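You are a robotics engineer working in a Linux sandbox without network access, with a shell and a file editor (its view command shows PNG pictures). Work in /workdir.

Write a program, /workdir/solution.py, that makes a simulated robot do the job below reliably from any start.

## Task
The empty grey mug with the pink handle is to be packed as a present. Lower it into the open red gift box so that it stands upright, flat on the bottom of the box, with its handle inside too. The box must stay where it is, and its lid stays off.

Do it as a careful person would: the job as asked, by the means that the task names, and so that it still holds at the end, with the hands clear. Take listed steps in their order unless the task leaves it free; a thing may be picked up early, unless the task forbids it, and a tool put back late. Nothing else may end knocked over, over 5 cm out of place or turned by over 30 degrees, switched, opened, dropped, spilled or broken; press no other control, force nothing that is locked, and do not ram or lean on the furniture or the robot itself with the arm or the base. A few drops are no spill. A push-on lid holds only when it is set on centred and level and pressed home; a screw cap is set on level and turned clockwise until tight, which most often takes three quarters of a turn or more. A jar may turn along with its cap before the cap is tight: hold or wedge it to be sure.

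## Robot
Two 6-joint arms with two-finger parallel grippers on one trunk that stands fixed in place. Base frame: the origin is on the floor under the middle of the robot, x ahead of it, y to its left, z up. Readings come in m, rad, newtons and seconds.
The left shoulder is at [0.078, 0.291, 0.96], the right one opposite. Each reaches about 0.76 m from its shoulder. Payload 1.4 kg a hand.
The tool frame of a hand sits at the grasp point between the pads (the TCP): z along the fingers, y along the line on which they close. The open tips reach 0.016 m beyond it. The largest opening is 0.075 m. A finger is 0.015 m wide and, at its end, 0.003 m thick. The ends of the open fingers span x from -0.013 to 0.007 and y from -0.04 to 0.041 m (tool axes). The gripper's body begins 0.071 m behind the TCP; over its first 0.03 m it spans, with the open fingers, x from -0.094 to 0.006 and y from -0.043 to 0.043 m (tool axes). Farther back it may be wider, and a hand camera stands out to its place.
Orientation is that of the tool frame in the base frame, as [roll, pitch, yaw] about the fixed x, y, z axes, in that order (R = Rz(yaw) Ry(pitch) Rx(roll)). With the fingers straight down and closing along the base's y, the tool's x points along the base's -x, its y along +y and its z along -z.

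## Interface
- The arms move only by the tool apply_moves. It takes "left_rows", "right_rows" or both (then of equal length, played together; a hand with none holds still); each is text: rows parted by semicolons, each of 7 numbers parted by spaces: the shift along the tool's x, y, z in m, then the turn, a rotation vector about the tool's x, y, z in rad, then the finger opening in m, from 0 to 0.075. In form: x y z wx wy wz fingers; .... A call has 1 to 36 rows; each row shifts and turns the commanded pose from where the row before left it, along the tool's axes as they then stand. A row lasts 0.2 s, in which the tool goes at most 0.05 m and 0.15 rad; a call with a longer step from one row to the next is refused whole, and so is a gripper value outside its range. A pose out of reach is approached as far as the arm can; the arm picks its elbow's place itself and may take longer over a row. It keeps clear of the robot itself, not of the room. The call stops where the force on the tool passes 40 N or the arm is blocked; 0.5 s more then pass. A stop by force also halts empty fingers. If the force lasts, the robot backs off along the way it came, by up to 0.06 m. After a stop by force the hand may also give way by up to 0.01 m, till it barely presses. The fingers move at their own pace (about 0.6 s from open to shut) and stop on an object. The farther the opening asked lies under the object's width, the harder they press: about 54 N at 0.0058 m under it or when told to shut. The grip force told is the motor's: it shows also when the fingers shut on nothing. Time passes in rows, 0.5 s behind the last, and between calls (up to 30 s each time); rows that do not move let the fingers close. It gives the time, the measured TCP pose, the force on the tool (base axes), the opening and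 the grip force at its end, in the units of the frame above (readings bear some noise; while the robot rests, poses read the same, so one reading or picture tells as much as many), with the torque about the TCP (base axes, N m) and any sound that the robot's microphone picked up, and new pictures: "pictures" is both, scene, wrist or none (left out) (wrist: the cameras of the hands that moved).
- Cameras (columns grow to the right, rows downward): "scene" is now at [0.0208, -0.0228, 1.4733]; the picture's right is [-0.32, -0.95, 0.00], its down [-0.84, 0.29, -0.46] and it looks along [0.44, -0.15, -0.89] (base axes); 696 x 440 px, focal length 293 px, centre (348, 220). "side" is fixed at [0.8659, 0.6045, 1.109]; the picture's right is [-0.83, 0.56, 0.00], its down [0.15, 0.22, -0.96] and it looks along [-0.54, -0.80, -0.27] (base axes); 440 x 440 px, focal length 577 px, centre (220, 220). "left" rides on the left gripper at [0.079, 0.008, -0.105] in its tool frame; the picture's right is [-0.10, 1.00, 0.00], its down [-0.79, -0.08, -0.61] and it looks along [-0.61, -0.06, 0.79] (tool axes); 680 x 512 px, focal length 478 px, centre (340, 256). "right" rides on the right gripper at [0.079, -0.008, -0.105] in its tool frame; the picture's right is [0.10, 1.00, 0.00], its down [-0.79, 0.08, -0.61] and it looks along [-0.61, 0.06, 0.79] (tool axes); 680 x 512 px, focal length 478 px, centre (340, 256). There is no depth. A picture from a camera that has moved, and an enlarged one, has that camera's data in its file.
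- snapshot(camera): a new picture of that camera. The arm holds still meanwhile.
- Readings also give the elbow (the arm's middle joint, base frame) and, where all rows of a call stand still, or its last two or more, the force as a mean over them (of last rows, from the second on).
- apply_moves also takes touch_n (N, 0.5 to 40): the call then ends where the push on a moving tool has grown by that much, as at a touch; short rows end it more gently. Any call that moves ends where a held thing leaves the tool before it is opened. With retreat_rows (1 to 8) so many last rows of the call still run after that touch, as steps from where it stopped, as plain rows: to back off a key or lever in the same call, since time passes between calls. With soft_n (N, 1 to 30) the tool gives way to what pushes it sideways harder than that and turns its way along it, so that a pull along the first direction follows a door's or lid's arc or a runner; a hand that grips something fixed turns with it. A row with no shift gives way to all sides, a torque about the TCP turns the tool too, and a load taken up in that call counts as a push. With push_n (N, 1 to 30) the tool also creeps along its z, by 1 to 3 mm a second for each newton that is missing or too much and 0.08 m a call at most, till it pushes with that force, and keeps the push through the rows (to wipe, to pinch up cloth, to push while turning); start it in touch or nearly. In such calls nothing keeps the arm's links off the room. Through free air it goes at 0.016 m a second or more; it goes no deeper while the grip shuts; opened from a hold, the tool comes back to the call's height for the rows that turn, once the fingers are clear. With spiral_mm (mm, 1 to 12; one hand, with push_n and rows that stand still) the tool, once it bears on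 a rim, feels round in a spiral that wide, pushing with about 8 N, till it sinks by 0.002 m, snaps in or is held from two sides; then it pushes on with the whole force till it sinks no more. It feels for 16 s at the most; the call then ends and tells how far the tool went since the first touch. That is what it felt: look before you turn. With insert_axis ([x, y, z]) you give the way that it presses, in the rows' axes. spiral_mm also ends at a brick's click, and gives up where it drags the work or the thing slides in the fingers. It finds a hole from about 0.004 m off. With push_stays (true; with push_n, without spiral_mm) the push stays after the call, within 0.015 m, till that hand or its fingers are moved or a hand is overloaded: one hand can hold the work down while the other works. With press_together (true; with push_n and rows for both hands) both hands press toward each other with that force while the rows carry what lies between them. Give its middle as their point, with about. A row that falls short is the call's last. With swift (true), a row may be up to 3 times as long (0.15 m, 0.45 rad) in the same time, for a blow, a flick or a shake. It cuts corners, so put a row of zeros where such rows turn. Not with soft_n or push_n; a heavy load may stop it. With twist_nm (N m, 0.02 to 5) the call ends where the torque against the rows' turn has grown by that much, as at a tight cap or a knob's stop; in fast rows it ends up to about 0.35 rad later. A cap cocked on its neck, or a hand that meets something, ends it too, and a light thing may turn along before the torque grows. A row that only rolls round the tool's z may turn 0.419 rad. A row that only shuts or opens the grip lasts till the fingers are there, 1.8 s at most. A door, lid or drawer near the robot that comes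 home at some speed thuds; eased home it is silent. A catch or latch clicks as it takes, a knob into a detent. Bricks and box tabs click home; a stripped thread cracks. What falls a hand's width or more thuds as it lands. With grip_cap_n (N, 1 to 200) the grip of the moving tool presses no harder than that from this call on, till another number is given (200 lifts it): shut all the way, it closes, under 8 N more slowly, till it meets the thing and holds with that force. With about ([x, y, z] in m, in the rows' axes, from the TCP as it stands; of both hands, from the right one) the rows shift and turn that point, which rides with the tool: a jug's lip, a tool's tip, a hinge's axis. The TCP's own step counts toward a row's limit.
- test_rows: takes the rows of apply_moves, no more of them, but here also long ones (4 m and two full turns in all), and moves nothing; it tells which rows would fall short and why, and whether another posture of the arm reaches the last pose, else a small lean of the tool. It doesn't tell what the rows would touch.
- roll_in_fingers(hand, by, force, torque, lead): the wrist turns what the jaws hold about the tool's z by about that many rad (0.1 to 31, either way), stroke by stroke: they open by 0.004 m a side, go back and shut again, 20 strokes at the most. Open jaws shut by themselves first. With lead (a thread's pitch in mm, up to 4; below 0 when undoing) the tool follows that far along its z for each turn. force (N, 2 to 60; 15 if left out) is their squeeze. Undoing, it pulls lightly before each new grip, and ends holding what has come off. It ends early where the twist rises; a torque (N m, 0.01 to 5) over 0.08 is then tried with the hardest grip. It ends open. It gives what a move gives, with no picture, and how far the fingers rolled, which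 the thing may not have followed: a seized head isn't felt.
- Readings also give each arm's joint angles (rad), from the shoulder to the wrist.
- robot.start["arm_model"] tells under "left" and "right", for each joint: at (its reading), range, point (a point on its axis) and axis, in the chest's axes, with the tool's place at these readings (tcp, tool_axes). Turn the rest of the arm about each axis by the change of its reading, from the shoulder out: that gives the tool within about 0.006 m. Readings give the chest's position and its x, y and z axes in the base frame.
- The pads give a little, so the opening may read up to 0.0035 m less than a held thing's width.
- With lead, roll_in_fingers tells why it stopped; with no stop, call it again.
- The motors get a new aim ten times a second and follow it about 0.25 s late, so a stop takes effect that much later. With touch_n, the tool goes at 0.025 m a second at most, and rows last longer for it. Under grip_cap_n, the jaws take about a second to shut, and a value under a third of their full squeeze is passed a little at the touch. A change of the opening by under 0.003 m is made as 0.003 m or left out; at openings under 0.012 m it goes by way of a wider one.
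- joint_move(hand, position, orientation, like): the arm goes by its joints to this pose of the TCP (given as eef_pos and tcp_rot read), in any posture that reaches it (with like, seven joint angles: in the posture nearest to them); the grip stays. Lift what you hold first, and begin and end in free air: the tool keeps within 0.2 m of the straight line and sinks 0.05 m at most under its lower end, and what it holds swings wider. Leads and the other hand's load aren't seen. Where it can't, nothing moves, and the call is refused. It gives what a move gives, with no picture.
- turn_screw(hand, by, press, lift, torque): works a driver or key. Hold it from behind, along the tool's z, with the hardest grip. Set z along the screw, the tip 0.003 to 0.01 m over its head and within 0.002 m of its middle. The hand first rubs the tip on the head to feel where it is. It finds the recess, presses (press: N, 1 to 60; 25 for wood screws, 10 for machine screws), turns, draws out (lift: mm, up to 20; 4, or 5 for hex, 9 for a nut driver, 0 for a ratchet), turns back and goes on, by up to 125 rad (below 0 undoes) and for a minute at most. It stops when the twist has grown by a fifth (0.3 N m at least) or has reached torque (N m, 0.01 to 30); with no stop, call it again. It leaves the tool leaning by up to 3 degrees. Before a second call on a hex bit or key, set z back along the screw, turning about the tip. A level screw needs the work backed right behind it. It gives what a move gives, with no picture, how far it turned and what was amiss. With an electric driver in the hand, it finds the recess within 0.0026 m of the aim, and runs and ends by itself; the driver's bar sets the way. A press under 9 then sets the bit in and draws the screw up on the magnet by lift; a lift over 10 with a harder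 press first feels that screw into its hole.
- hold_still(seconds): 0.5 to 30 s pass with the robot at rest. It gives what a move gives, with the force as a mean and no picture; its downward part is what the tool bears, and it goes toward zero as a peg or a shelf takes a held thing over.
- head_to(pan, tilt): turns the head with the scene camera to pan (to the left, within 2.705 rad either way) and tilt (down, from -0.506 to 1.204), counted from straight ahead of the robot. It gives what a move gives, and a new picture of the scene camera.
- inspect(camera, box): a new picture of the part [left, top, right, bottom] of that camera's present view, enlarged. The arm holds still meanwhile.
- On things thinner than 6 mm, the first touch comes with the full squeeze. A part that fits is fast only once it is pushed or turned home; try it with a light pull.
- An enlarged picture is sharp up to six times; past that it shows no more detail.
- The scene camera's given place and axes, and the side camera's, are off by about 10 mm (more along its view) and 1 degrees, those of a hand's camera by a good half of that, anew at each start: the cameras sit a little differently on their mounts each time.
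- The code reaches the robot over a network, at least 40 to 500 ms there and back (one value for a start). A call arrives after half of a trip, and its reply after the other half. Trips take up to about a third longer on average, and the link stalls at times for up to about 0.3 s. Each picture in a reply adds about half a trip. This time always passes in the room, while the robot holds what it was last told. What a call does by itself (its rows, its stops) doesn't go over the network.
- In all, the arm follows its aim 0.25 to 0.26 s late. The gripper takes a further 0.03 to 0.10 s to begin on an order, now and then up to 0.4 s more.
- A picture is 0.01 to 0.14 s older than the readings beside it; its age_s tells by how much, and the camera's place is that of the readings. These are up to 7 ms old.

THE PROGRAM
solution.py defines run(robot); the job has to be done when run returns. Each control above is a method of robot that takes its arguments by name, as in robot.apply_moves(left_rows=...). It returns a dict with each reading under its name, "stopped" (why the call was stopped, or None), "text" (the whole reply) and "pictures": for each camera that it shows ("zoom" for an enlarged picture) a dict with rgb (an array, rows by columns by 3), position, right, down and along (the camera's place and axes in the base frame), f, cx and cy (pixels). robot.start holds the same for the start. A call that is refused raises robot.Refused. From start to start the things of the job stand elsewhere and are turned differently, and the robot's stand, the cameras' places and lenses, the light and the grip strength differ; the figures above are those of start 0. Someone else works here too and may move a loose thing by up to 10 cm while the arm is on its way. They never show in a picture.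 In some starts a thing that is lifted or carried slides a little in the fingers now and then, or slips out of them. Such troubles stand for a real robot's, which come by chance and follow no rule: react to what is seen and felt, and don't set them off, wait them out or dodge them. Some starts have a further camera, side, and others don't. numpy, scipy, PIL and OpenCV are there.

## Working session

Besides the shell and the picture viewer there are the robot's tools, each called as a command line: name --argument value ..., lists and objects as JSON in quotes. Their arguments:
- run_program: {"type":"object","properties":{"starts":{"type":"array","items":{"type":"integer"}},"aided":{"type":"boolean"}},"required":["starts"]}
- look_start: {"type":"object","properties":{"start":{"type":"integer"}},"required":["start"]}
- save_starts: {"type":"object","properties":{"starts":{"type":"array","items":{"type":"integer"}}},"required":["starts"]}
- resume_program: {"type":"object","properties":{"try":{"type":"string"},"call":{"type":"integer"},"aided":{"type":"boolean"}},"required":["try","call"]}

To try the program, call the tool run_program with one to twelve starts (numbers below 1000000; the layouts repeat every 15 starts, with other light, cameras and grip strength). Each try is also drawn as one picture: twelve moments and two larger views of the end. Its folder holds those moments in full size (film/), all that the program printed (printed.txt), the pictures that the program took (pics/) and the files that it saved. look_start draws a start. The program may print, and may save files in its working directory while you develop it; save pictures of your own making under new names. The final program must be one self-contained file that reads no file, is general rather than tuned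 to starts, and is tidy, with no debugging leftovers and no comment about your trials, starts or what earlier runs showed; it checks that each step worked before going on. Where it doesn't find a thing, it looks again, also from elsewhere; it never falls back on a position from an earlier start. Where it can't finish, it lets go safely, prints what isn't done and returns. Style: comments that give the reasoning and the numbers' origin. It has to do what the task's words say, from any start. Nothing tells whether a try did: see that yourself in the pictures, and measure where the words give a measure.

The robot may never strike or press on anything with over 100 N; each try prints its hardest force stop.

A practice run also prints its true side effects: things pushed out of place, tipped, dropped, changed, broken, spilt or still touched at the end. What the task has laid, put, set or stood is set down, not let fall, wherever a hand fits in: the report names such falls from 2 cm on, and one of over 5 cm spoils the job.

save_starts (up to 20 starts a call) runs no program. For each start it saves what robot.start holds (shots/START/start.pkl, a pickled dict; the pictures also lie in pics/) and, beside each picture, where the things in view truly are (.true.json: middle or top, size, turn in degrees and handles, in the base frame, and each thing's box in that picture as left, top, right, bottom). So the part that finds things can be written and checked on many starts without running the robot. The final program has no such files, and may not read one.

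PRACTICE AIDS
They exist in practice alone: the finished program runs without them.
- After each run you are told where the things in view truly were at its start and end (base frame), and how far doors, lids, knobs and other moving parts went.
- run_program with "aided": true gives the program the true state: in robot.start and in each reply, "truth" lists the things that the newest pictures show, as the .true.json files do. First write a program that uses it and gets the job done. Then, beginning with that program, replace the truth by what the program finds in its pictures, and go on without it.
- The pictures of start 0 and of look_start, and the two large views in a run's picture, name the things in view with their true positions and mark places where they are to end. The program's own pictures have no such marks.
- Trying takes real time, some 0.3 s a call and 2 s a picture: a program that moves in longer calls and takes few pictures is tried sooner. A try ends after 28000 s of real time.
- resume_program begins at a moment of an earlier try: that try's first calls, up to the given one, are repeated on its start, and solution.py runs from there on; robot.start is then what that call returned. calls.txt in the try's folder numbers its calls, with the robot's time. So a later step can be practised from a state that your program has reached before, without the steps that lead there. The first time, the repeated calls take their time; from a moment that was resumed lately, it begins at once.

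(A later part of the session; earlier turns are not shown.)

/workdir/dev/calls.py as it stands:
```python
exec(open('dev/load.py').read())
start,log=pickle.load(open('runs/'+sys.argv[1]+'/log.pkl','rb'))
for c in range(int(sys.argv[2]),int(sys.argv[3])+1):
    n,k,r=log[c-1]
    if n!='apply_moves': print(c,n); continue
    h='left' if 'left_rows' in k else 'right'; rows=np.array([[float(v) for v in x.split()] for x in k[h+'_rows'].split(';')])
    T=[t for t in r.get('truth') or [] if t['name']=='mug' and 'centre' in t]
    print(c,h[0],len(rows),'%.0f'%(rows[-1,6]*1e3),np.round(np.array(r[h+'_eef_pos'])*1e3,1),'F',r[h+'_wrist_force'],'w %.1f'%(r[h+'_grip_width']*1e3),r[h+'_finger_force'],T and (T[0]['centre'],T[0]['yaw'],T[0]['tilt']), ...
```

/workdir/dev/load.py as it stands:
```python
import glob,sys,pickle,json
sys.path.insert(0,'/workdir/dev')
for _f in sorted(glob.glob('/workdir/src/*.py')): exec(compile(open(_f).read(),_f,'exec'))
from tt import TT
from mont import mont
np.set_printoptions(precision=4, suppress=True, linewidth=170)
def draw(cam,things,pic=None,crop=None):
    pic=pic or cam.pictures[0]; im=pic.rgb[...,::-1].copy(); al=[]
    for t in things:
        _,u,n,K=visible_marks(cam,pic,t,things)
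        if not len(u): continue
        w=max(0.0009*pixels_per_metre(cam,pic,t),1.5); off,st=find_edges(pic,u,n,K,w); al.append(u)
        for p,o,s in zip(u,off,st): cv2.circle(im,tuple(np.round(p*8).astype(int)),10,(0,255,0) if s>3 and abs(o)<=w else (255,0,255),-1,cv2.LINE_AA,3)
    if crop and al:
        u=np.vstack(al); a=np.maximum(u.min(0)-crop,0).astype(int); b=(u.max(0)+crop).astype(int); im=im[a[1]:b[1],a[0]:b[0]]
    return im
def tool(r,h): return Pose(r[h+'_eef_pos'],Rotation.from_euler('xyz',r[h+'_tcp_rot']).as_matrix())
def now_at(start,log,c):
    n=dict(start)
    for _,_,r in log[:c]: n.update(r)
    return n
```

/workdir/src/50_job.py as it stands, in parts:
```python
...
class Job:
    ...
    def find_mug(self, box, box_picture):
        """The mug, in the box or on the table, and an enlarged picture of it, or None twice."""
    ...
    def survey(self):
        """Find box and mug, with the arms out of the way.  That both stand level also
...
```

```bash
cd /workdir && grep -v 'find_\|fit mount' runs/039_start121/detail.txt | sed -n '12,32p' | cut -c1-220; python3 dev/calls.py 039_start121 49 62; python3 dev/calls.py 039_start121 74 90; for s in 120 122 124 125; do ls runs/039_start$s/film | tail -3 | tr '\n' ' '; done
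```

```text
fit038 c44 survey | 1.00/160 p[596.0, -96.4, 750.1] y31 l0.0 d[2.3, -0.8, 0.1] | 0.75/134 p[586.4, 85.5, 790.2] y-61 l90.0 d[-0.7, -2.6, -0.1] | cam[-0.0, 0.0, 3.0] [-0.1, -0.2, 0.0]
 > survey packed False ('mug', [0.637, 0.089, 0.776], -65.0, 89, 0.704)
lying at [630.0, 110.0, 750.0] opening 29 handle -61 cost 1000.0 0s
turning cost 72.9 left tilt 48 to [600.0, 95.0, 750.0] opening -71
fit039 c49 locate_hand | 0.91/92 | cam[4.0, 2.0, -17.0] [3.8, -0.8, 0.9]
fit040 c51 locate_hand | 0.90/92 | cam[3.0, -10.0, 4.0] [4.7, 2.3, -0.4]
 > approach c51 t69 mug [501.0, 31.0, 851.0] inbox [-15.8, 157.8, 101.1] yaw -101 lean 106.6 w 74.2 Fz 1.9 spare 31 TRUE mug [637.0, 89.0] y-65 tilt 89 foot -46 box [592.0, -109.0] y-150 clear -146
  ## straddle trouble: the fingers don't hold the mug
Starting over: the fingers don't hold the mug.
fit056 c74 survey | 1.00/154 p[595.9, -96.4, 750.0] y31 l0.0 d[2.2, -0.8, 0.0] | 0.76/132 p[578.5, 96.1, 790.3] y-67 l90.0 d[0.2, -3.3, -0.0] | cam[-0.0, 0.0, 3.0] [-0.1, -0.2, 0.0]
 > survey packed False ('mug', [0.631, 0.094, 0.776], -71.0, 89, 0.704)
lying at [625.0, 115.0, 750.0] opening 23 handle -67 cost 1000.0 0s
turning cost 67.2 left tilt 52 to [595.0, 85.0, 750.0] opening -77
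fit057 c79 locate_hand | 0.88/92 | cam[-4.0, -5.0, 2.0] [-1.0, 0.2, -0.0]
fit058 c81 locate_hand | 0.89/92 | cam[-4.0, 13.0, 1.0] [-2.8, -1.5, -0.1]
 > approach c81 t109 mug [481.0, 67.0, 842.0] inbox [-14.4, 199.1, 92.3] yaw -109 lean 111.3 w 74.6 Fz 0.7 spare 78 TRUE mug [631.0, 94.0] y-71 tilt 89 foot -46 box [592.0, -109.0] y-150 clear -154
  ## straddle trouble: the fingers don't hold the mug
Starting over: the fingers don't hold the mug.
fit074 c103 survey | 1.00/151 p[595.8, -96.1, 750.1] y31 l0.0 d[2.1, -0.5, 0.1] | 0.75/130 p[569.4, 113.3, 790.2] y-75 l90.0 d[1.5, -3.2, -0.1] | cam[-0.0, 0.0, 3.0] [-0.0, -0.2, 0.0]
 > survey packed False ('mug', [0.623, 0.104, 0.776], -78.0, 89, 0.704)
lying at [618.0, 126.0, 750.0] opening 15 handle -75 cost 1000.0 0s
49 snapshot
50 l 6 75 [536.9  52.1 871.5] F [-2.5, 2.1, 1.9] w 74.2 0.1 ([0.637, 0.089, 0.776], -65.0, 89) 
51 snapshot
52 l 11 75 [618.2 102.6 846.1] F [2.5, -2.2, 1.0] w 74.2 0.1 ([0.637, 0.089, 0.776], -65.0, 89) 
53 l 1 75 [617.3 105.3 844.4] F [0.8, -0.9, -1.2] w 74.2 0.0 ([0.637, 0.089, 0.776], -65.0, 89) 
54 l 1 75 [616.8 107.  847.1] F [6.2, -4.3, -1.7] w 74.2 0.0 ([0.637, 0.089, 0.776], -65.0, 89) 
55 l 2 75 [617.8 105.7 841.8] F [1.6, -0.7, -0.1] w 74.2 0.0 ([0.637, 0.089, 0.776], -65.0, 89) 
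56 l 2 75 [617.  105.4 839.5] F [-4.0, 1.3, 0.6] w 74.2 0.0 ([0.637, 0.089, 0.776], -65.0, 89) 
57 l 2 75 [617.5 105.5 839.7] F [-5.6, 3.5, -0.1] w 74.2 0.1 ([0.637, 0.089, 0.776], -65.0, 89) 
58 l 2 75 [617.9 103.8 834.2] F [-5.1, 2.2, 2.0] w 74.2 0.0 ([0.637, 0.089, 0.776], -65.0, 89) 
59 l 2 75 [619.8 104.1 832.5] F [5.5, -3.1, 0.6] w 74.4 0.2 ([0.637, 0.089, 0.776], -65.0, 89) 
60 l 2 75 [620.7 103.2 829.7] F [6.7, -3.7, 1.1] w 74.4 0.3 ([0.637, 0.089, 0.776], -65.0, 89) 
61 l 2 75 [620.4 103.  829. ] F [3.0, -1.9, 2.4] w 74.4 0.3 ([0.637, 0.089, 0.776], -65.0, 89) 
62 l 2 75 [620.4 102.5 828.5] F [0.4, -0.3, 1.9] w 74.4 0.6 ([0.637, 0.089, 0.776], -65.0, 89) 
74 inspect
75 inspect
76 l 29 75 [ 482.7   57.  1023. ] F [-7.4, 4.8, -5.1] w 74.6 0.0 ([0.631, 0.094, 0.776], -71.0, 89) 
77 l 4 75 [483.4  59.5 902.4] F [4.9, -2.9, 2.0] w 74.6 0.1 ([0.631, 0.094, 0.776], -71.0, 89) 
78 inspect
79 snapshot
80 l 5 75 [521.3  80.4 856.7] F [-2.9, -0.3, 0.7] w 74.6 0.0 ([0.631, 0.094, 0.776], -71.0, 89) 
81 snapshot
82 l 13 75 [615.1 104.  848. ] F [1.7, -0.4, 0.9] w 74.6 0.1 ([0.631, 0.094, 0.776], -71.0, 89) 
83 l 1 75 [618.7 106.8 848.5] F [2.8, -1.8, 1.1] w 74.6 0.0 ([0.631, 0.094, 0.776], -71.0, 89) 
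84 l 1 75 [615.6 108.4 845.9] F [3.1, -1.6, 1.0] w 74.6 0.0 ([0.631, 0.094, 0.776], -71.0, 89) 
85 l 2 75 [613.7 108.8 834. ] F [-3.6, 1.4, 2.3] w 74.6 0.3 ([0.631, 0.094, 0.776], -71.0, 89) 
86 l 2 75 [615.5 106.5 831.2] F [-1.3, 1.0, 2.2] w 74.6 0.1 ([0.631, 0.094, 0.776], -71.0, 89) 
87 l 2 75 [617.2 107.3 829.2] F [-6.3, 3.0, 2.8] w 74.6 0.4 ([0.631, 0.094, 0.776], -71.0, 89) 
88 l 2 75 [616.8 105.4 828.4] F [-1.8, 0.4, 2.4] w 74.6 0.3 ([0.631, 0.094, 0.776], -71.0, 89) 
89 l 2 75 [617.2 105.1 826.8] F [-4.6, 2.8, 3.0] w 74.6 0.3 ([0.631, 0.094, 0.776], -71.0, 89) 
90 l 2 75 [617.9 104.9 826. ] F [1.2, -1.2, 3.5] w 74.8 0.2 ([0.631, 0.094, 0.776], -71.0, 89) 
09_182s.png 10_214s.png 11_233s.png 09_156s.png 10_181s.png 11_200s.png 09_56s.png 10_60s.png 11_63s.png 09_134s.png 10_154s.png 11_164s.png 
```

```bash
cd /workdir && python3 - <<'E'
import cv2,glob,numpy as np
ims=[]
for s in (120,121,122,124,125,127):
    f=sorted(glob.glob('runs/039_start%d/fit*survey.jpg'%s))
    g=sorted(glob.glob('runs/039_start%d/fit*find_mug.jpg'%s))
    im=cv2.imread('runs/039_start%d/film.png'%s)[600:,:640][80:330,60:500]
    ims.append(cv2.resize(im,None,fx=1.0,fy=1.0))
cv2.imwrite('/tmp/m.png',np.vstack([np.hstack(ims[:3]),np.hstack(ims[3:])]))
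E
```

```text
(no output)
```

View /tmp/m.png

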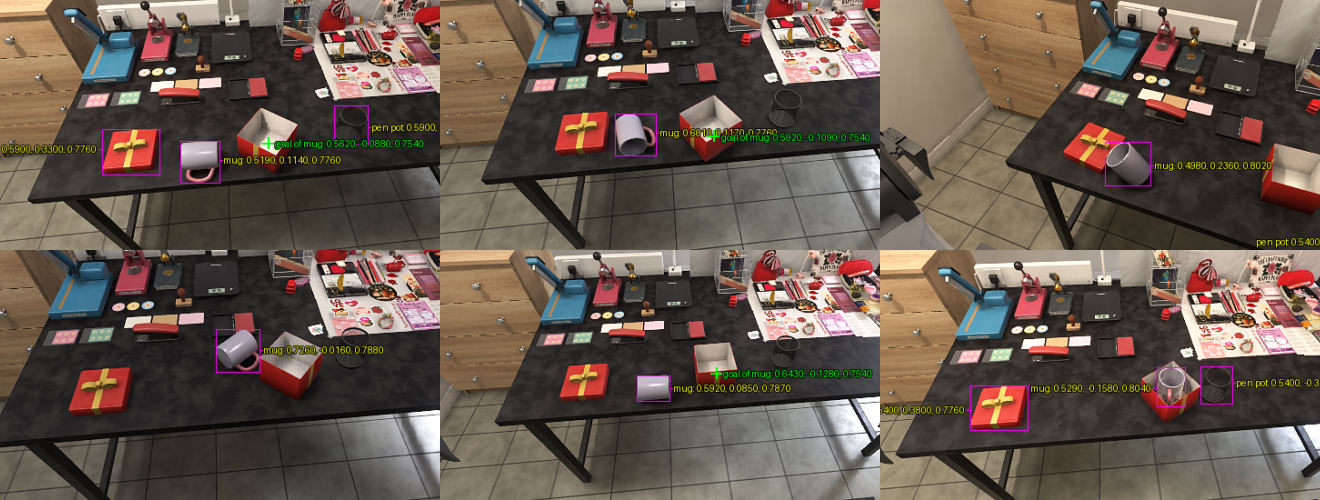

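```bash
cd /workdir && ls && cat build.sh && wc -l src/*.py && cat src/10_head.py src/50_job.py
```

```text
build.sh
dev
pics
runs
shots
show_truth.py
solution.py
src
start0
#!/bin/sh
cd /workdir; cat src/*.py > solution.py; [ "$1" = final ] || cat dev/hook.py >> solution.py; python3 -c "import ast;ast.parse(open('solution.py').read())"
  118 src/10_head.py
  580 src/20_vision.py
  194 src/30_arm.py
  325 src/40_plan.py
  489 src/50_job.py
 1706 total
"""Pack the grey mug into the open red gift box."""
import itertools

import cv2
import numpy as np
from scipy.interpolate import CubicSpline
from scipy.linalg import block_diag
from scipy.spatial import ConvexHull
from scipy.spatial.transform import Rotation

# ---------------------------------------------------------------------------
# Shapes, in m, measured on the things themselves.  The origin of mug and box is
# the middle of the foot, z is up, and the mug's handle points along its x.
# ---------------------------------------------------------------------------
TABLE_Z = 0.75                      # the table's top; the head camera's height is fitted to it
MUG_H, MUG_R, MUG_BORE = 0.100, 0.0403, 0.0363
MUG_RIM = [(MUG_R, 0.0987), (0.0383, MUG_H), (MUG_BORE, 0.0987)]     # its section (radius, z)
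MUG_FOOT = [(0.0393, 0.0037), (0.0355, 0.0)]                        # that of the foot's bevel
HANDLE_PATH = [(0.042, 0.0855), (0.055, 0.0878), (0.0665, 0.0775), (0.0725, 0.056),
               (0.068, 0.0335), (0.056, 0.023), (0.042, 0.018)]  # the tube's middle (x, z)
HANDLE_TUBE = 0.0056                # the tube's radius
BOX_H, BOX_OUT = 0.0962, 0.0645     # height and half width of the red outside
BOX_LINING = 0.0639                 # half width of the white lining at the rim
BOX_ROOM, BOX_FLOOR = 0.062, 0.004  # half width of the free room, height of its floor

UP = np.array([0.0, 0.0, 1.0])
DEG = np.pi / 180
FIXED = 1e-6                        # the doubt of what a fit must leave alone


def turn(vector):
    return Rotation.from_rotvec(vector).as_matrix()


def turn_vector(R):
    return Rotation.from_matrix(R).as_rotvec()


def unit(v):
    return v / np.maximum(np.linalg.norm(v, axis=-1, keepdims=True), 1e-12)


def level(v):
    return unit(v * (1, 1, 0))


def heading(angle):
    """The level unit vector(s) at this angle from x."""
    return np.stack([np.cos(angle), np.sin(angle), np.zeros_like(angle, float)], -1)


def wrap(angle):
    return (angle + np.pi) % (2 * np.pi) - np.pi


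class Pose:
    """A place p and axes R (as columns)."""

    def __init__(self, p, R):
        self.p, self.R = np.array(p, float), np.array(R, float)

    def __matmul__(self, other):
        return Pose(self.p + self.R @ other.p, self.R @ other.R)

    def inv(self):
        return Pose(-self.p @ self.R, self.R.T)

    def outward(self, points):
        return self.p + np.asarray(points) @ self.R.T

    def inward(self, points):
        return (np.asarray(points) - self.p) @ self.R

    def shifted(self, by):
        return Pose(self.p + by, self.R)

    def turned(self, vector, about):
        R = turn(vector)
        return Pose(about + R @ (self.p - about), R @ self.R)

    @property
    def yaw(self):
        return np.arctan2(self.R[1, 0], self.R[0, 0])

    @property
    def lean(self):
        return np.arccos(np.clip(self.R[2, 2], -1, 1))


def upright(p, yaw):
    return Pose(p, turn(yaw * UP))


MUG_MIDDLE = upright(MUG_H / 2 * UP, 0)


def lying(place, direction, side=1):
    """A mug on its side, with its middle over this place and its opening in this direction.
    It has rolled until the handle, on the given side, meets the table."""
    roll = np.arccos((MUG_R - HANDLE_TUBE) / max(HANDLE_PATH)[0])
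    R = turn(direction * UP) @ turn((0, 90 * DEG, 0)) @ turn(side * roll * UP)
    return Pose(place + MUG_R * UP, R) @ MUG_MIDDLE.inv()


def fallen(mug):
    return mug.lean > 60 * DEG


def opening_of(mug):
    """The direction in which a fallen mug's opening points."""
    return np.arctan2(mug.R[1, 2], mug.R[0, 2])


def place_of(mug):
    """The spot on the table under the mug's middle."""
    return np.r_[(mug @ MUG_MIDDLE).p[:2], TABLE_Z]


# ---------------------------------------------------------------------------
# The job.
# ---------------------------------------------------------------------------
MUG_WEIGHT = 3.4                    # N, from the force readings with and without it
HEAD_VIEWS = [(-0.1, 0.87, 0.0), (-0.5, 0.8, 0.1), (0.35, 0.8, 0.1)]     # pan, tilt, arms wider by
ROUNDS = 12
# Heights of the foot over the box's floor at which the mug is measured and centred again.
CHECK_HEIGHTS = (BOX_H + 0.02, BOX_H + 0.002, 0.06, 0.022)
# How the mug may have swung in the fingers, the least first.
LEANS = [np.zeros(3)] + [ring * 5 * DEG * heading(k * 60 * DEG / ring) for ring in (1, 2, 3) for k in range(6 * ring)]


def still(thing):
    """The thing as something to measure a camera by."""
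    return Body(thing, doubt(FIXED, FIXED), thing.marks, thing.solids)


def find_camera(camera, thing, reach):
    """Put a hand's camera where it sees the thing as its picture shows it, which may be `reach` m
    beside where it is expected.  Returns how well it fits."""
    middle, metres, radians = thing.outward(thing.middle), camera.doubt[0], camera.doubt[3]

    def seeds():
        lock_on(camera, thing, camera, reach, along_sight(
            camera, thing, np.linspace(-3, 3, 9) * metres, np.linspace(-1.5, 1.5, 5) * radians))
        yield
        # Locking on leaves the direction from which the thing is seen as it was.
        locked = camera.pose()
        for orbit in np.vstack([k * radians * heading(np.arange(4) * 90 * DEG) for k in (0.75, 1.5)]):
            camera.put(locked.turned(locked.R @ orbit, middle))
            yield

    # Mug and box show about 100 marks; a fit that has lost the mug's rim shows under 40.
    return best_fit([camera], [thing], seeds(), np.minimum(NARROWING, reach / 4), fewest=60)


def find_held(cameras, mug, box):
    """Put the held mug where the cameras see it: near where the hand should have it, or else
    up to 3 cm away and swung in the fingers.  Returns how well it fits."""
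    def seeds():
        for reach, leans, tries in ((0.009, LEANS[:7], 3), (0.03, LEANS, 5)):
            body = Body(mug.expected, mug.doubt, body_marks, [MUG_SOLID])
            for pose in likely_poses(cameras, body, reach, leans, [box])[:tries]:
                body.put(pose)
                fit(cameras, [box, body], NARROWING[2:6])
                yaw, pink = handle_yaw(cameras, body, [box], 36 * DEG)
                mug.put(body @ upright(np.zeros(3), yaw if pink > 3 else 0.0))
                yield
            mug.doubt = mug.doubt * 3

    return best_fit(cameras, [box, mug], seeds(), NARROWING[2:], fewest=20)


class Job:
    def __init__(self, robot):
        self.link = Link(robot)
        self.arms = [Arm(self.link, side) for side in ("left", "right")]
        self.eye = self.wide = None     # the head camera's fitted pose and its whole view
        self.box = self.mug = None
        self.arm = self.held = None     # the arm at work and the mug's pose in its hand
        self.holding = self.astride = False         # astride: by both flanks, not by a pinch of the wall
        self.stagings = self.turnings = 0           # moves of the standing and the fallen mug so far
        self.returns = 0                # attempts to put the held mug back
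        self.watcher = None             # the other arm, while its camera looks on

    # --- the head camera ---------------------------------------------------
    def zoom(self, point, radius):
        middle = self.wide.project(self.eye, point)
        half = radius * self.wide.f / np.linalg.norm(point - self.eye.p)
        low = np.clip(middle - half, 0, self.wide.size - 20)
        high = np.clip(middle + half, low + 20, self.wide.size)
        reply = self.link.call("inspect", camera="scene", box=[int(v) for v in (*low, *high)])
        return Picture(reply["pictures"]["zoom"])

    def head(self, *pictures, doubts=doubt(FIXED, FIXED), **masking):
        return Camera(self.eye, doubts, pictures, [s for arm in self.arms for s in arm.screens(**masking)])

    def look_at_both(self, mug):
        return self.zoom((mug.p + self.box.p) / 2 + 0.05 * UP, np.linalg.norm(mug.p - self.box.p) / 2 + 0.1)

    def check_unmoved(self, picture, name, thing, other):
        """Someone may have moved the thing since the survey.  Only what the arms can't hide counts."""
        share, count = agreement(self.head(picture, girth=0.055), thing, [other])
        if share < 0.35 and count > 40:
            raise Trouble("the %s is no longer where it was" % name)

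    def find_box(self):
        """The box and an enlarged picture of it, or None twice."""
        known = [self.box.pose()] if self.box else []
        for guess in known + box_guesses(self.eye, self.wide, TABLE_Z):
            camera = self.head(self.zoom(guess.p + 0.05 * UP, 0.13))
            box = box_body(guess, [0.03, 0.03, 0.015, 0.02, 0.02, 0.3])
            lock_on(camera, box, box, 0.02)
            fit([camera], [box], (0.01, 0.008) + NARROWING)
            share, count = agreement(camera, box)
            if share > 0.65 and count > 60:
                return box, camera.pictures[0]
        return None, None

    def find_mug(self, box, box_picture):
        """The mug, in the box or on the table, and an enlarged picture of it, or None twice."""
        for guess in [None] + mug_guesses(self.eye, self.wide, TABLE_Z, standing_outline):
            camera = self.head(box_picture if guess is None else self.zoom(guess.p + 0.05 * UP, 0.1))
            mug = Body(guess or box.shifted(BOX_FLOOR * UP), [0.03, 0.03, 0.015, 0.02, 0.02, FIXED],
                       body_marks, [MUG_SOLID])
            lock_on(camera, mug, mug, 0.03, others=[box])
            fit([camera], [mug, still(box)], (0.006,) + NARROWING)
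            share, count = agreement(camera, mug, [box])
            if share > 0.7 and count > 75:
                yaw, pink = handle_yaw([camera], mug, [box])
                if pink > 1 or guess is None:       # the pen pot has the mug's size, but no handle
                    return mug_body(mug @ upright(np.zeros(3), yaw), mug.doubt), camera.pictures[0]
        return self.find_fallen_mug(box)

    def find_fallen_mug(self, box):
        """The same for a mug that has slipped and lies on the table."""
        for guess in mug_guesses(self.eye, self.wide, TABLE_Z, lying_outline):
            camera, fits = self.head(self.zoom(guess.p + MUG_R * UP, 0.11)), []
            mug = Body(guess, [0.03, 0.03, 0.015, 0.02, 0.02, 0.3], lying_marks, [MUG_SOLID], MUG_MIDDLE.p)
            for directions in np.arange(0, 360, 7.5).reshape(8, 6) * DEG:
                lock_on(camera, mug, mug, 0.03, [lying(guess.p, direction) for direction in directions], [box])
                mug.expected = mug.pose()
                fit([camera], [mug, still(box)], (0.006,) + NARROWING)
                fits.append((*agreement(camera, mug, [box]), mug.pose()))
            share, count, pose = max(fits, key=lambda found: found[0] * (found[1] > 50))
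            if share > 0.75 and count > 50:
                ways = [lying((pose @ MUG_MIDDLE).p - MUG_R * UP, opening_of(pose), side) for side in (-1, 1)]
                # The handle is on the side that faces the head only if it shows there.
                far, near = sorted(ways, key=lambda way: way.R[:, 0] @ (self.eye.p - way.p))
                mug.put(near if handle_yaw([camera], near, [box], 9 * DEG)[1] > 2 else far)
                return mug, camera.pictures[0]
        return None, None

    def survey(self):
        """Find box and mug, with the arms out of the way.  That both stand level also
        corrects the head camera's told pose, which is good to 10 mm and a degree."""
        for pan, tilt, wider in HEAD_VIEWS:
            for arm in self.arms:
                arm.park(wider)
                if arm.mount is None:
                    arm.measure_mount()
            self.wide = Picture(self.link.call("head_to", pan=pan, tilt=tilt)["pictures"]["scene"])
            self.eye = self.wide.told
            box, box_picture = self.find_box()
            mug, mug_picture = self.find_mug(box, box_picture) if box else (None, None)
            if mug:
                break
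        else:
            raise Trouble("I can't find the mug standing, or lying on the table" if box else "I can't find the box")
        box.expected, box.doubt = upright(np.r_[box.p[:2], TABLE_Z], box.yaw), standing(0.05, 0.0005, 0.5)
        mug.expected, mug.doubt = upright(np.r_[mug.p[:2], TABLE_Z], mug.yaw), standing(0.05, 0.0005, 0.5)
        if fallen(mug):
            mug.expected = Pose(np.r_[mug.p[:2], TABLE_Z + MUG_R], mug.R)
        elif abs(box.inward(mug.p)[:2]).max() < BOX_OUT + MUG_R - 0.01:     # in the box, it may not be flat
            mug.expected, mug.doubt = mug.expected.shifted(BOX_FLOOR * UP), [0.05, 0.05, 0.01, 0.1, 0.1, 0.5]
        camera = self.head(*{id(p): p for p in (box_picture, mug_picture)}.values(), doubts=doubt(0.01, DEG))
        fit([camera], [box, mug])
        self.eye, self.box, self.mug = camera.pose(), box, mug

    def packed(self):
        """Does the mug stand upright on the box's floor?  One camera tells its height to 7 mm.
        The handle is then inside too: caught on the rim, it tips the mug or holds it 40 mm up."""
        mug = self.box.inv() @ self.mug
        return mug.lean < 4 * DEG and mug.p[2] < BOX_FLOOR + 0.015 and abs(mug.p[:2]).max() < BOX_ROOM - MUG_R + 0.008

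    # --- taking the mug ----------------------------------------------------
    def locate_hand(self, reach, doubts, pivot=None):
        """Find the hand from the mug in its camera.  Tells whether that worked."""
        camera = self.arm.camera(doubts, [(self.box, BOX_SOLIDS), (self.mug, [HANDLE_SOLID])])
        camera.pivot = pivot
        mug = Body(self.mug, doubt(FIXED, FIXED), lying_marks if fallen(self.mug) else body_marks)
        if find_camera(camera, mug, reach) < 0.72:
            return False
        self.arm.learn(camera.pose(), self.arm.mount)
        return True

    def approach(self, arm, held, astride=False):
        """Come near the mug for this grip, and find out where the hand really is.  Returns the
        hand's last two poses: over the mug and on it."""
        self.arm, self.held, self.astride = arm, held, astride
        arm.opening = OPEN if astride else APPROACH_OPENING
        stand_off, close_by, over, grasp = (astride_poses(self.mug, held) if astride
                                            else pinch_poses(self.mug, held, arm.mount))
        if fallen(self.mug):            # the wrist may have far to turn: do that high up
            arm.move(arm.poised(stand_off.p), stand_off.shifted(0.11 * UP))
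        arm.move(stand_off.shifted(0.06 * UP), stand_off)
        picture = self.look_at_both(self.mug)
        self.check_unmoved(picture, "mug", self.mug, self.box)
        self.check_unmoved(picture, "box", self.box, self.mug)
< truncated lines 326-328 >
...], stand_off.p))
            if not self.locate_hand(0.06, doubt(0.015, 5 * DEG)):
                arm.forget()
                raise Trouble("the hand's camera doesn't find the mug")
            arm.move(stand_off)
            self.locate_hand(0.03, doubt(0.008, 2 * DEG))
        # A round mug looks the same from all sides: the hand may still be turned about the
        # spot where it saw the mug.  That shows once it has moved.
        spot = arm.pose().inv() @ self.mug @ upright(MUG_H * UP, 0)
        arm.move(stand_off, close_by, step=0.02)
        if not self.locate_hand(0.02, [0.002] * 3 + [0.5 * DEG, 0.5 * DEG, 4 * DEG], arm.pose() @ spot):
            raise Trouble("the mug is no longer under the hand")
        if arm.spare_reach(over) < LEAST_SPARE:
            raise Trouble("the arm doesn't reach the mug for this grip")
        return over, grasp

    def pinch(self, over, grasp):
        arm, axis = self.arm, self.mug.R[:, 2]
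        arm.settle(over)
        arm.move(grasp, step=0.01)
        arm.settle(grasp, tries=4)
        if (arm.pose().p - grasp.p) @ axis > 0.006 or np.linalg.norm(arm.pose().p - grasp.p) > 0.011:
            raise Trouble("the fingers don't get down over the mug's wall")
        arm.grip(0.0)
        for higher in (0.002, 0.004):
            if arm.width() > 0.0096:    # the pads sit askew or too deep, and would work loose
                arm.grip(RELEASE_OPENING)
                arm.settle(grasp.shifted(higher * axis), within=0.0015)
                arm.grip(0.0)
        self.note_grip()

    def straddle(self, over, grasp):
        self.arm.settle(over)
        self.arm.move(grasp.shifted(0.012 * UP), step=0.01)
        self.feel_down(grasp)
        self.arm.grip(ASTRIDE_OPENING)
        self.note_grip()

    def note_grip(self):
        self.held, self.holding, self.returns = self.arm.pose().inv() @ self.mug, True, 0
        self.check_grip()

    def gripping(self):
        """Does something keep the fingers apart?"""
        return self.arm.width() > self.arm.opening + 0.0015

    def check_grip(self):
        # Flat pads on the curved 4 mm wall read 4 to 12 mm.
        if not self.gripping() or self.arm.width() > 0.016 and not self.astride:
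            raise Trouble("the fingers don't hold the mug")

    def in_hand(self):
        return self.arm.pose() @ self.held

    def lift(self):
        """Off the table: without bracing, the weight would bend the arm and drag the mug by 2 cm."""
        arm = self.arm
        arm.move(arm.braced(arm.pose().shifted(0.025 * UP), MUG_WEIGHT, self.in_hand().p), step=0.008)

    def rise(self, height):
        """Until the mug's foot is this high."""
        for _ in range(4):
            short = height - self.in_hand().p[2]
            if short > 0.003:
                self.arm.move(self.arm.pose().shifted(short * UP), step=0.015)
            self.check_grip()
            if height - self.in_hand().p[2] < 0.005:
                return
        raise Trouble("the arm doesn't get the mug high enough")

    def carry(self, mug):
        """Up to this pose's height, then across.  The arm is never sent down first: its
        joints would then rest on their friction and sink by up to 2 cm on the way."""
        self.rise(mug.p[2])
        self.arm.move(mug.shifted(max(self.in_hand().p[2] - mug.p[2], 0) * UP) @ self.held.inv(), step=0.018)
        self.check_grip()

    # --- watching the held mug ---------------------------------------------
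    def post_watcher(self):
        """The head can't tell near from far to a few mm; the free hand's camera, from the side, can."""
        watcher = next(arm for arm in self.arms if arm is not self.arm)
        post = lookout(watcher, self.box.p + 0.11 * UP, self.eye.p)
        if post is None:
            return
        self.watcher = watcher
        for reach in (0.1, 0.02):       # the first look shows how far off the hand points
            watcher.move(post)
            camera = watcher.camera(doubt(0.015, 4 * DEG), self.arm.screens() + [(self.in_hand(), [MUG_SOLID])])
            if find_camera(camera, still(self.box), reach) < 0.65:
                watcher.forget()
                raise Trouble("the free hand's camera doesn't find the box")
            watcher.learn(camera.pose(), watcher.mount)

    def watch(self):
        """Measure the held mug and the box, and from the mug, where the hand is."""
        mug = mug_body(self.in_hand(), doubt(0.006, 3 * DEG))
        box = box_body(self.box, standing(0.005, FIXED, 2 * DEG))
        cameras = [self.head(self.look_at_both(mug))]
        if self.watcher:
            cameras.append(self.watcher.camera(doubt(0.003, 0.5 * DEG), self.arm.screens()))
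        if find_held(cameras, mug, box) < 0.55:
            raise Trouble("I can't see the mug in the hand")
        self.check_unmoved(cameras[0].pictures[0], "box", box, mug)
        # The hand's camera has told how the hand is turned, so a turn of the mug is a swing
        # in the fingers; a shift of the pinched spot is put down to the arm.
        hand = Pose(mug.outward(self.held.inv().p), self.arm.pose().R)
        self.box, self.held = box, hand.inv() @ mug
        self.arm.learn(mug, self.held)

    # --- setting it down ---------------------------------------------------
    def steer(self, mug):
        """Bring the held mug to this pose, up or down in short steps that each mend the last."""
        arm, goal, stalls = self.arm, mug @ self.held.inv(), 0
        while abs(above := arm.pose().p[2] - goal.p[2]) > 0.012:
            arm.move(goal.shifted((above - np.copysign(0.012, above)) * UP), step=0.006)
            stalls = stalls + 1 if abs(arm.pose().p[2] - goal.p[2]) > abs(above) - 0.003 else 0
            if stalls > 3:                          # friction accounts for 25 mm of lost travel at most
                raise Trouble("something is in the mug's way")
        arm.settle(goal, within=0.0015, tries=4)
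        self.check_grip()

    def feel_down(self, goal):
        """Lower the hand until it bears on something.  Returns how far over this goal that is.
        The joints' friction alone can stall it for some steps, so far from the goal it tries longer."""
        arm, stalls = self.arm, 0
        for _ in range(40):
            height = arm.pose().p[2] - goal.p[2]
            arm.move(goal.shifted((height - 0.005) * UP), step=0.005, feeling=True)
            stalls = stalls + 1 if arm.pose().p[2] - goal.p[2] > height - 0.0015 else 0
            if stalls >= (2 if height < 0.008 else 7):
                return height
        raise Trouble("I feel nothing under the hand")

    def set_down(self, mug, highest):
        """Feel for the ground, which is `highest` over this pose at most, hand the weight over
        to it, and let go."""
        arm, goal = self.arm, mug @ self.held.inv()
        if self.feel_down(goal) > highest:
            raise Trouble("something stops the mug on its way down")
        # Two stalled steps have given off a third of the weight; with most of the rest
        # off too, the arm doesn't spring up when the fingers open.
        rest = goal.shifted((arm.pose().p[2] - goal.p[2]) * UP)
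        arm.move(arm.braced(rest, -0.5 * MUG_WEIGHT, mug.p), step=0.005)
        self.let_go()

    def let_go(self):
        self.arm.grip(OPEN if self.astride else RELEASE_OPENING)
        self.holding = False
        self.arm.move(self.arm.pose().shifted(0.06 * (UP if self.astride else self.mug.R[:, 2])), step=0.01)

    def choose_yaw(self, lift):
        cost, mug = best_seat(self.arm, self.held, self.box, lift, LEAST_SPARE)
        if cost >= NO_WAY:
            raise Trouble("held like this, the mug doesn't go into the box")
        return mug.yaw

    def pack(self, arm, held, table):
        way = self.approach(arm, held)
        yaw = self.choose_yaw(CARRY_HEIGHT)
        beside = rising_place(arm, held, self.mug, self.box, table)
        self.pinch(*way)
        self.lift()
        if np.linalg.norm(beside.p - self.mug.p) > 0.01:
            self.carry(beside.shifted(LOW_HEIGHT * UP))
            self.mug = beside           # the place to put it back on
        for height in (0, CARRY_HEIGHT):
            self.rise(TABLE_Z + height)
            if arm.width() < 0.005:     # the pads no longer span a chord of the wall, only its rim
                raise Trouble("the mug has slid to the fingertips")
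        goal = seat(self.box, yaw, lowered_points(self.held))[0]
        self.carry(goal.shifted((CARRY_HEIGHT - BOX_FLOOR) * UP))
        self.post_watcher()
        self.watch()
        yaw = self.choose_yaw(CHECK_HEIGHTS[0])
        for height in CHECK_HEIGHTS:
            for leeway in (1, 1, 1.5, 2):   # a half-hidden mug measures less well: then less must do
                goal, play = seat(self.box, yaw, lowered_points(self.held))
                self.steer(goal.shifted(height * UP))
                self.watch()
                mug, points = self.box.inv() @ self.in_hand(), lowered_points(self.held)
                if (BOX_ROOM - abs(mug.outward(points)[:, :2]).max() > min(0.008, 0.6 * play) / leeway
                        and mug.lean < 3 * DEG * leeway):
                    break
            else:
                raise Trouble("the mug won't stay centred over the box")
        self.set_down(seat(self.box, yaw, points)[0], 0.015)

    def stage(self, arm, held, staged):
        """Stand the mug where it can be packed from."""
        way = self.approach(arm, held)
        if reach_cost(arm, staged @ held.inv(), LOW_HEIGHT, LEAST_SPARE) >= NO_WAY:
            raise Trouble("held like this, the mug doesn't get to a better place")
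        self.pinch(*way)
        self.lift()
        self.carry(staged.shifted(LOW_HEIGHT * UP))
        self.set_down(staged, 0.035)
        self.stagings += 1

    def turn_round(self, arm, held, laid):
        """Lay the fallen mug so that it can be stood up."""
        self.turnings += 1
        self.straddle(*self.approach(arm, held, astride=True))
        self.lift()
        self.carry(laid.shifted(LOW_HEIGHT * UP))
        self.set_down(laid, 0.035)

    def stand_up(self, arm, held, stood):
        """Take the mug that lies on its side, turn it upright in the air, and stand it on the table."""
        self.pinch(*self.approach(arm, held))
        self.lift()
        way = righting_way(self.mug, stood)
        self.carry(way[0])
        arm.move(*[pose @ self.held.inv() for pose in way[1:]], step=0.018)
        self.mug = stood
        self.check_grip()
        self.set_down(stood, np.inf)

    # --- all together ------------------------------------------------------
    def put_back(self):
        """Stand the mug where it left the table or, if that fails thrice, on what is under it."""
        here, self.returns = self.in_hand(), self.returns + 1
        below = here.shifted((self.mug.p[2] - here.p[2]) * UP)
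        if self.returns > 3:
            return self.set_down(below, np.inf)
        if np.linalg.norm((here.p - self.mug.p)[:2]) > 0.02:
            height = LOW_HEIGHT
            if passing_cost(self.held, self.mug, below, self.box) >= NO_WAY:
                height = CARRY_HEIGHT
                if here.p[2] < TABLE_Z + BOX_H:
                    self.steer(here.shifted((TABLE_Z + BOX_H - here.p[2]) * UP))
            self.carry(self.mug.shifted(max(height, self.in_hand().p[2] - TABLE_Z + 0.01) * UP))
        if self.in_hand().p[2] > self.mug.p[2] + 0.03:
            self.steer(self.mug.shifted(0.02 * UP))
        self.set_down(self.mug, np.inf)

    def withdraw(self):
        """Both hands empty, then up, back and away from the things."""
        if self.watcher:
            self.watcher.park()
            self.watcher = None
        if self.holding and self.gripping():
            self.put_back()
        if self.arm:
            self.holding, self.arm.opening = False, OPEN if self.astride else max(self.arm.opening, RELEASE_OPENING)
            hand = self.arm.pose()
            if fallen(self.mug) and not self.astride:       # out of its opening first, the wrist unrolled last
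                hand = hand.shifted(np.clip(MUG_H + 0.03 - self.mug.inward(hand.p)[2], 0, 0.06) * self.mug.R[:, 2])
                self.arm.move(hand, hand.shifted(0.11 * UP), self.arm.poised(hand.p), step=0.02)
                hand = self.arm.pose()
            clear = hand.shifted(max(TABLE_Z + MUG_H + 0.045 - hand.p[2], 0) * UP)
            self.arm.move(clear, step=0.01)
            self.arm.move(clear.shifted(-0.1 * level(hand.p - self.arm.base) + 0.06 * UP))
            self.arm.park()
            self.arm = None

    def advance(self):
        """Pack the mug or, if that would stretch the arm or cramp the hand, move it to a better place."""
        table = TableMap(self.head(self.zoom(place_of(self.mug), TableMap.SPAN)), self.mug, self.box)
        if fallen(self.mug):
            cost, *righting = best_righting(self.arms, self.mug, self.box, table)
            if cost > COMFORTABLE and self.turnings < 3:        # two turns are enough for any direction
                turning_cost, *turning = best_turning(self.arms, self.mug, self.box, table)
                if turning_cost + 3 < min(cost, NO_WAY):
                    return self.turn_round(*turning)
            if cost >= NO_WAY:
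                raise Trouble("the mug lies where neither arm can stand it up")
            return self.stand_up(*righting)
        cost, arm, held = best_packing(self.arms, self.mug, self.box)
        if cost > COMFORTABLE:
            staged_cost, *staging = best_staging(self.arms, self.mug, self.box, table)
            if staged_cost + 3 + 8 * self.stagings < min(cost, NO_WAY):     # each move must pay better
                return self.stage(*staging)
        if cost >= NO_WAY:
            raise Trouble("neither arm can take the mug and reach the box with it")
        self.pack(arm, held, table)


def run(robot):
    job, reasons, home = Job(robot), ["it doesn't stand in the box"], None
    for rounds_left in range(ROUNDS, -1, -1):
        try:
            job.withdraw()
            job.survey()
            home = home or job.box.pose()
            if job.packed():
                print("Done: the mug stands in the box, handle inside, and the hands are clear.")
                shift = np.linalg.norm(job.box.p - home.p)
                if shift > 0.015:       # two surveys differ by up to half of that
                    print("But the box is %.0f mm from where it stood at first." % (1000 * shift))
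                return
            if rounds_left:
                job.advance()
        except Trouble as trouble:
            reasons.append(str(trouble))
            if job.arm is None and reasons[-3:] == [reasons[-1]] * 3:     # with nothing touched, nothing will change
                break
            print("Starting over: %s." % trouble)
    print("Not done: the mug is not packed (%s)." % reasons[-1])
```

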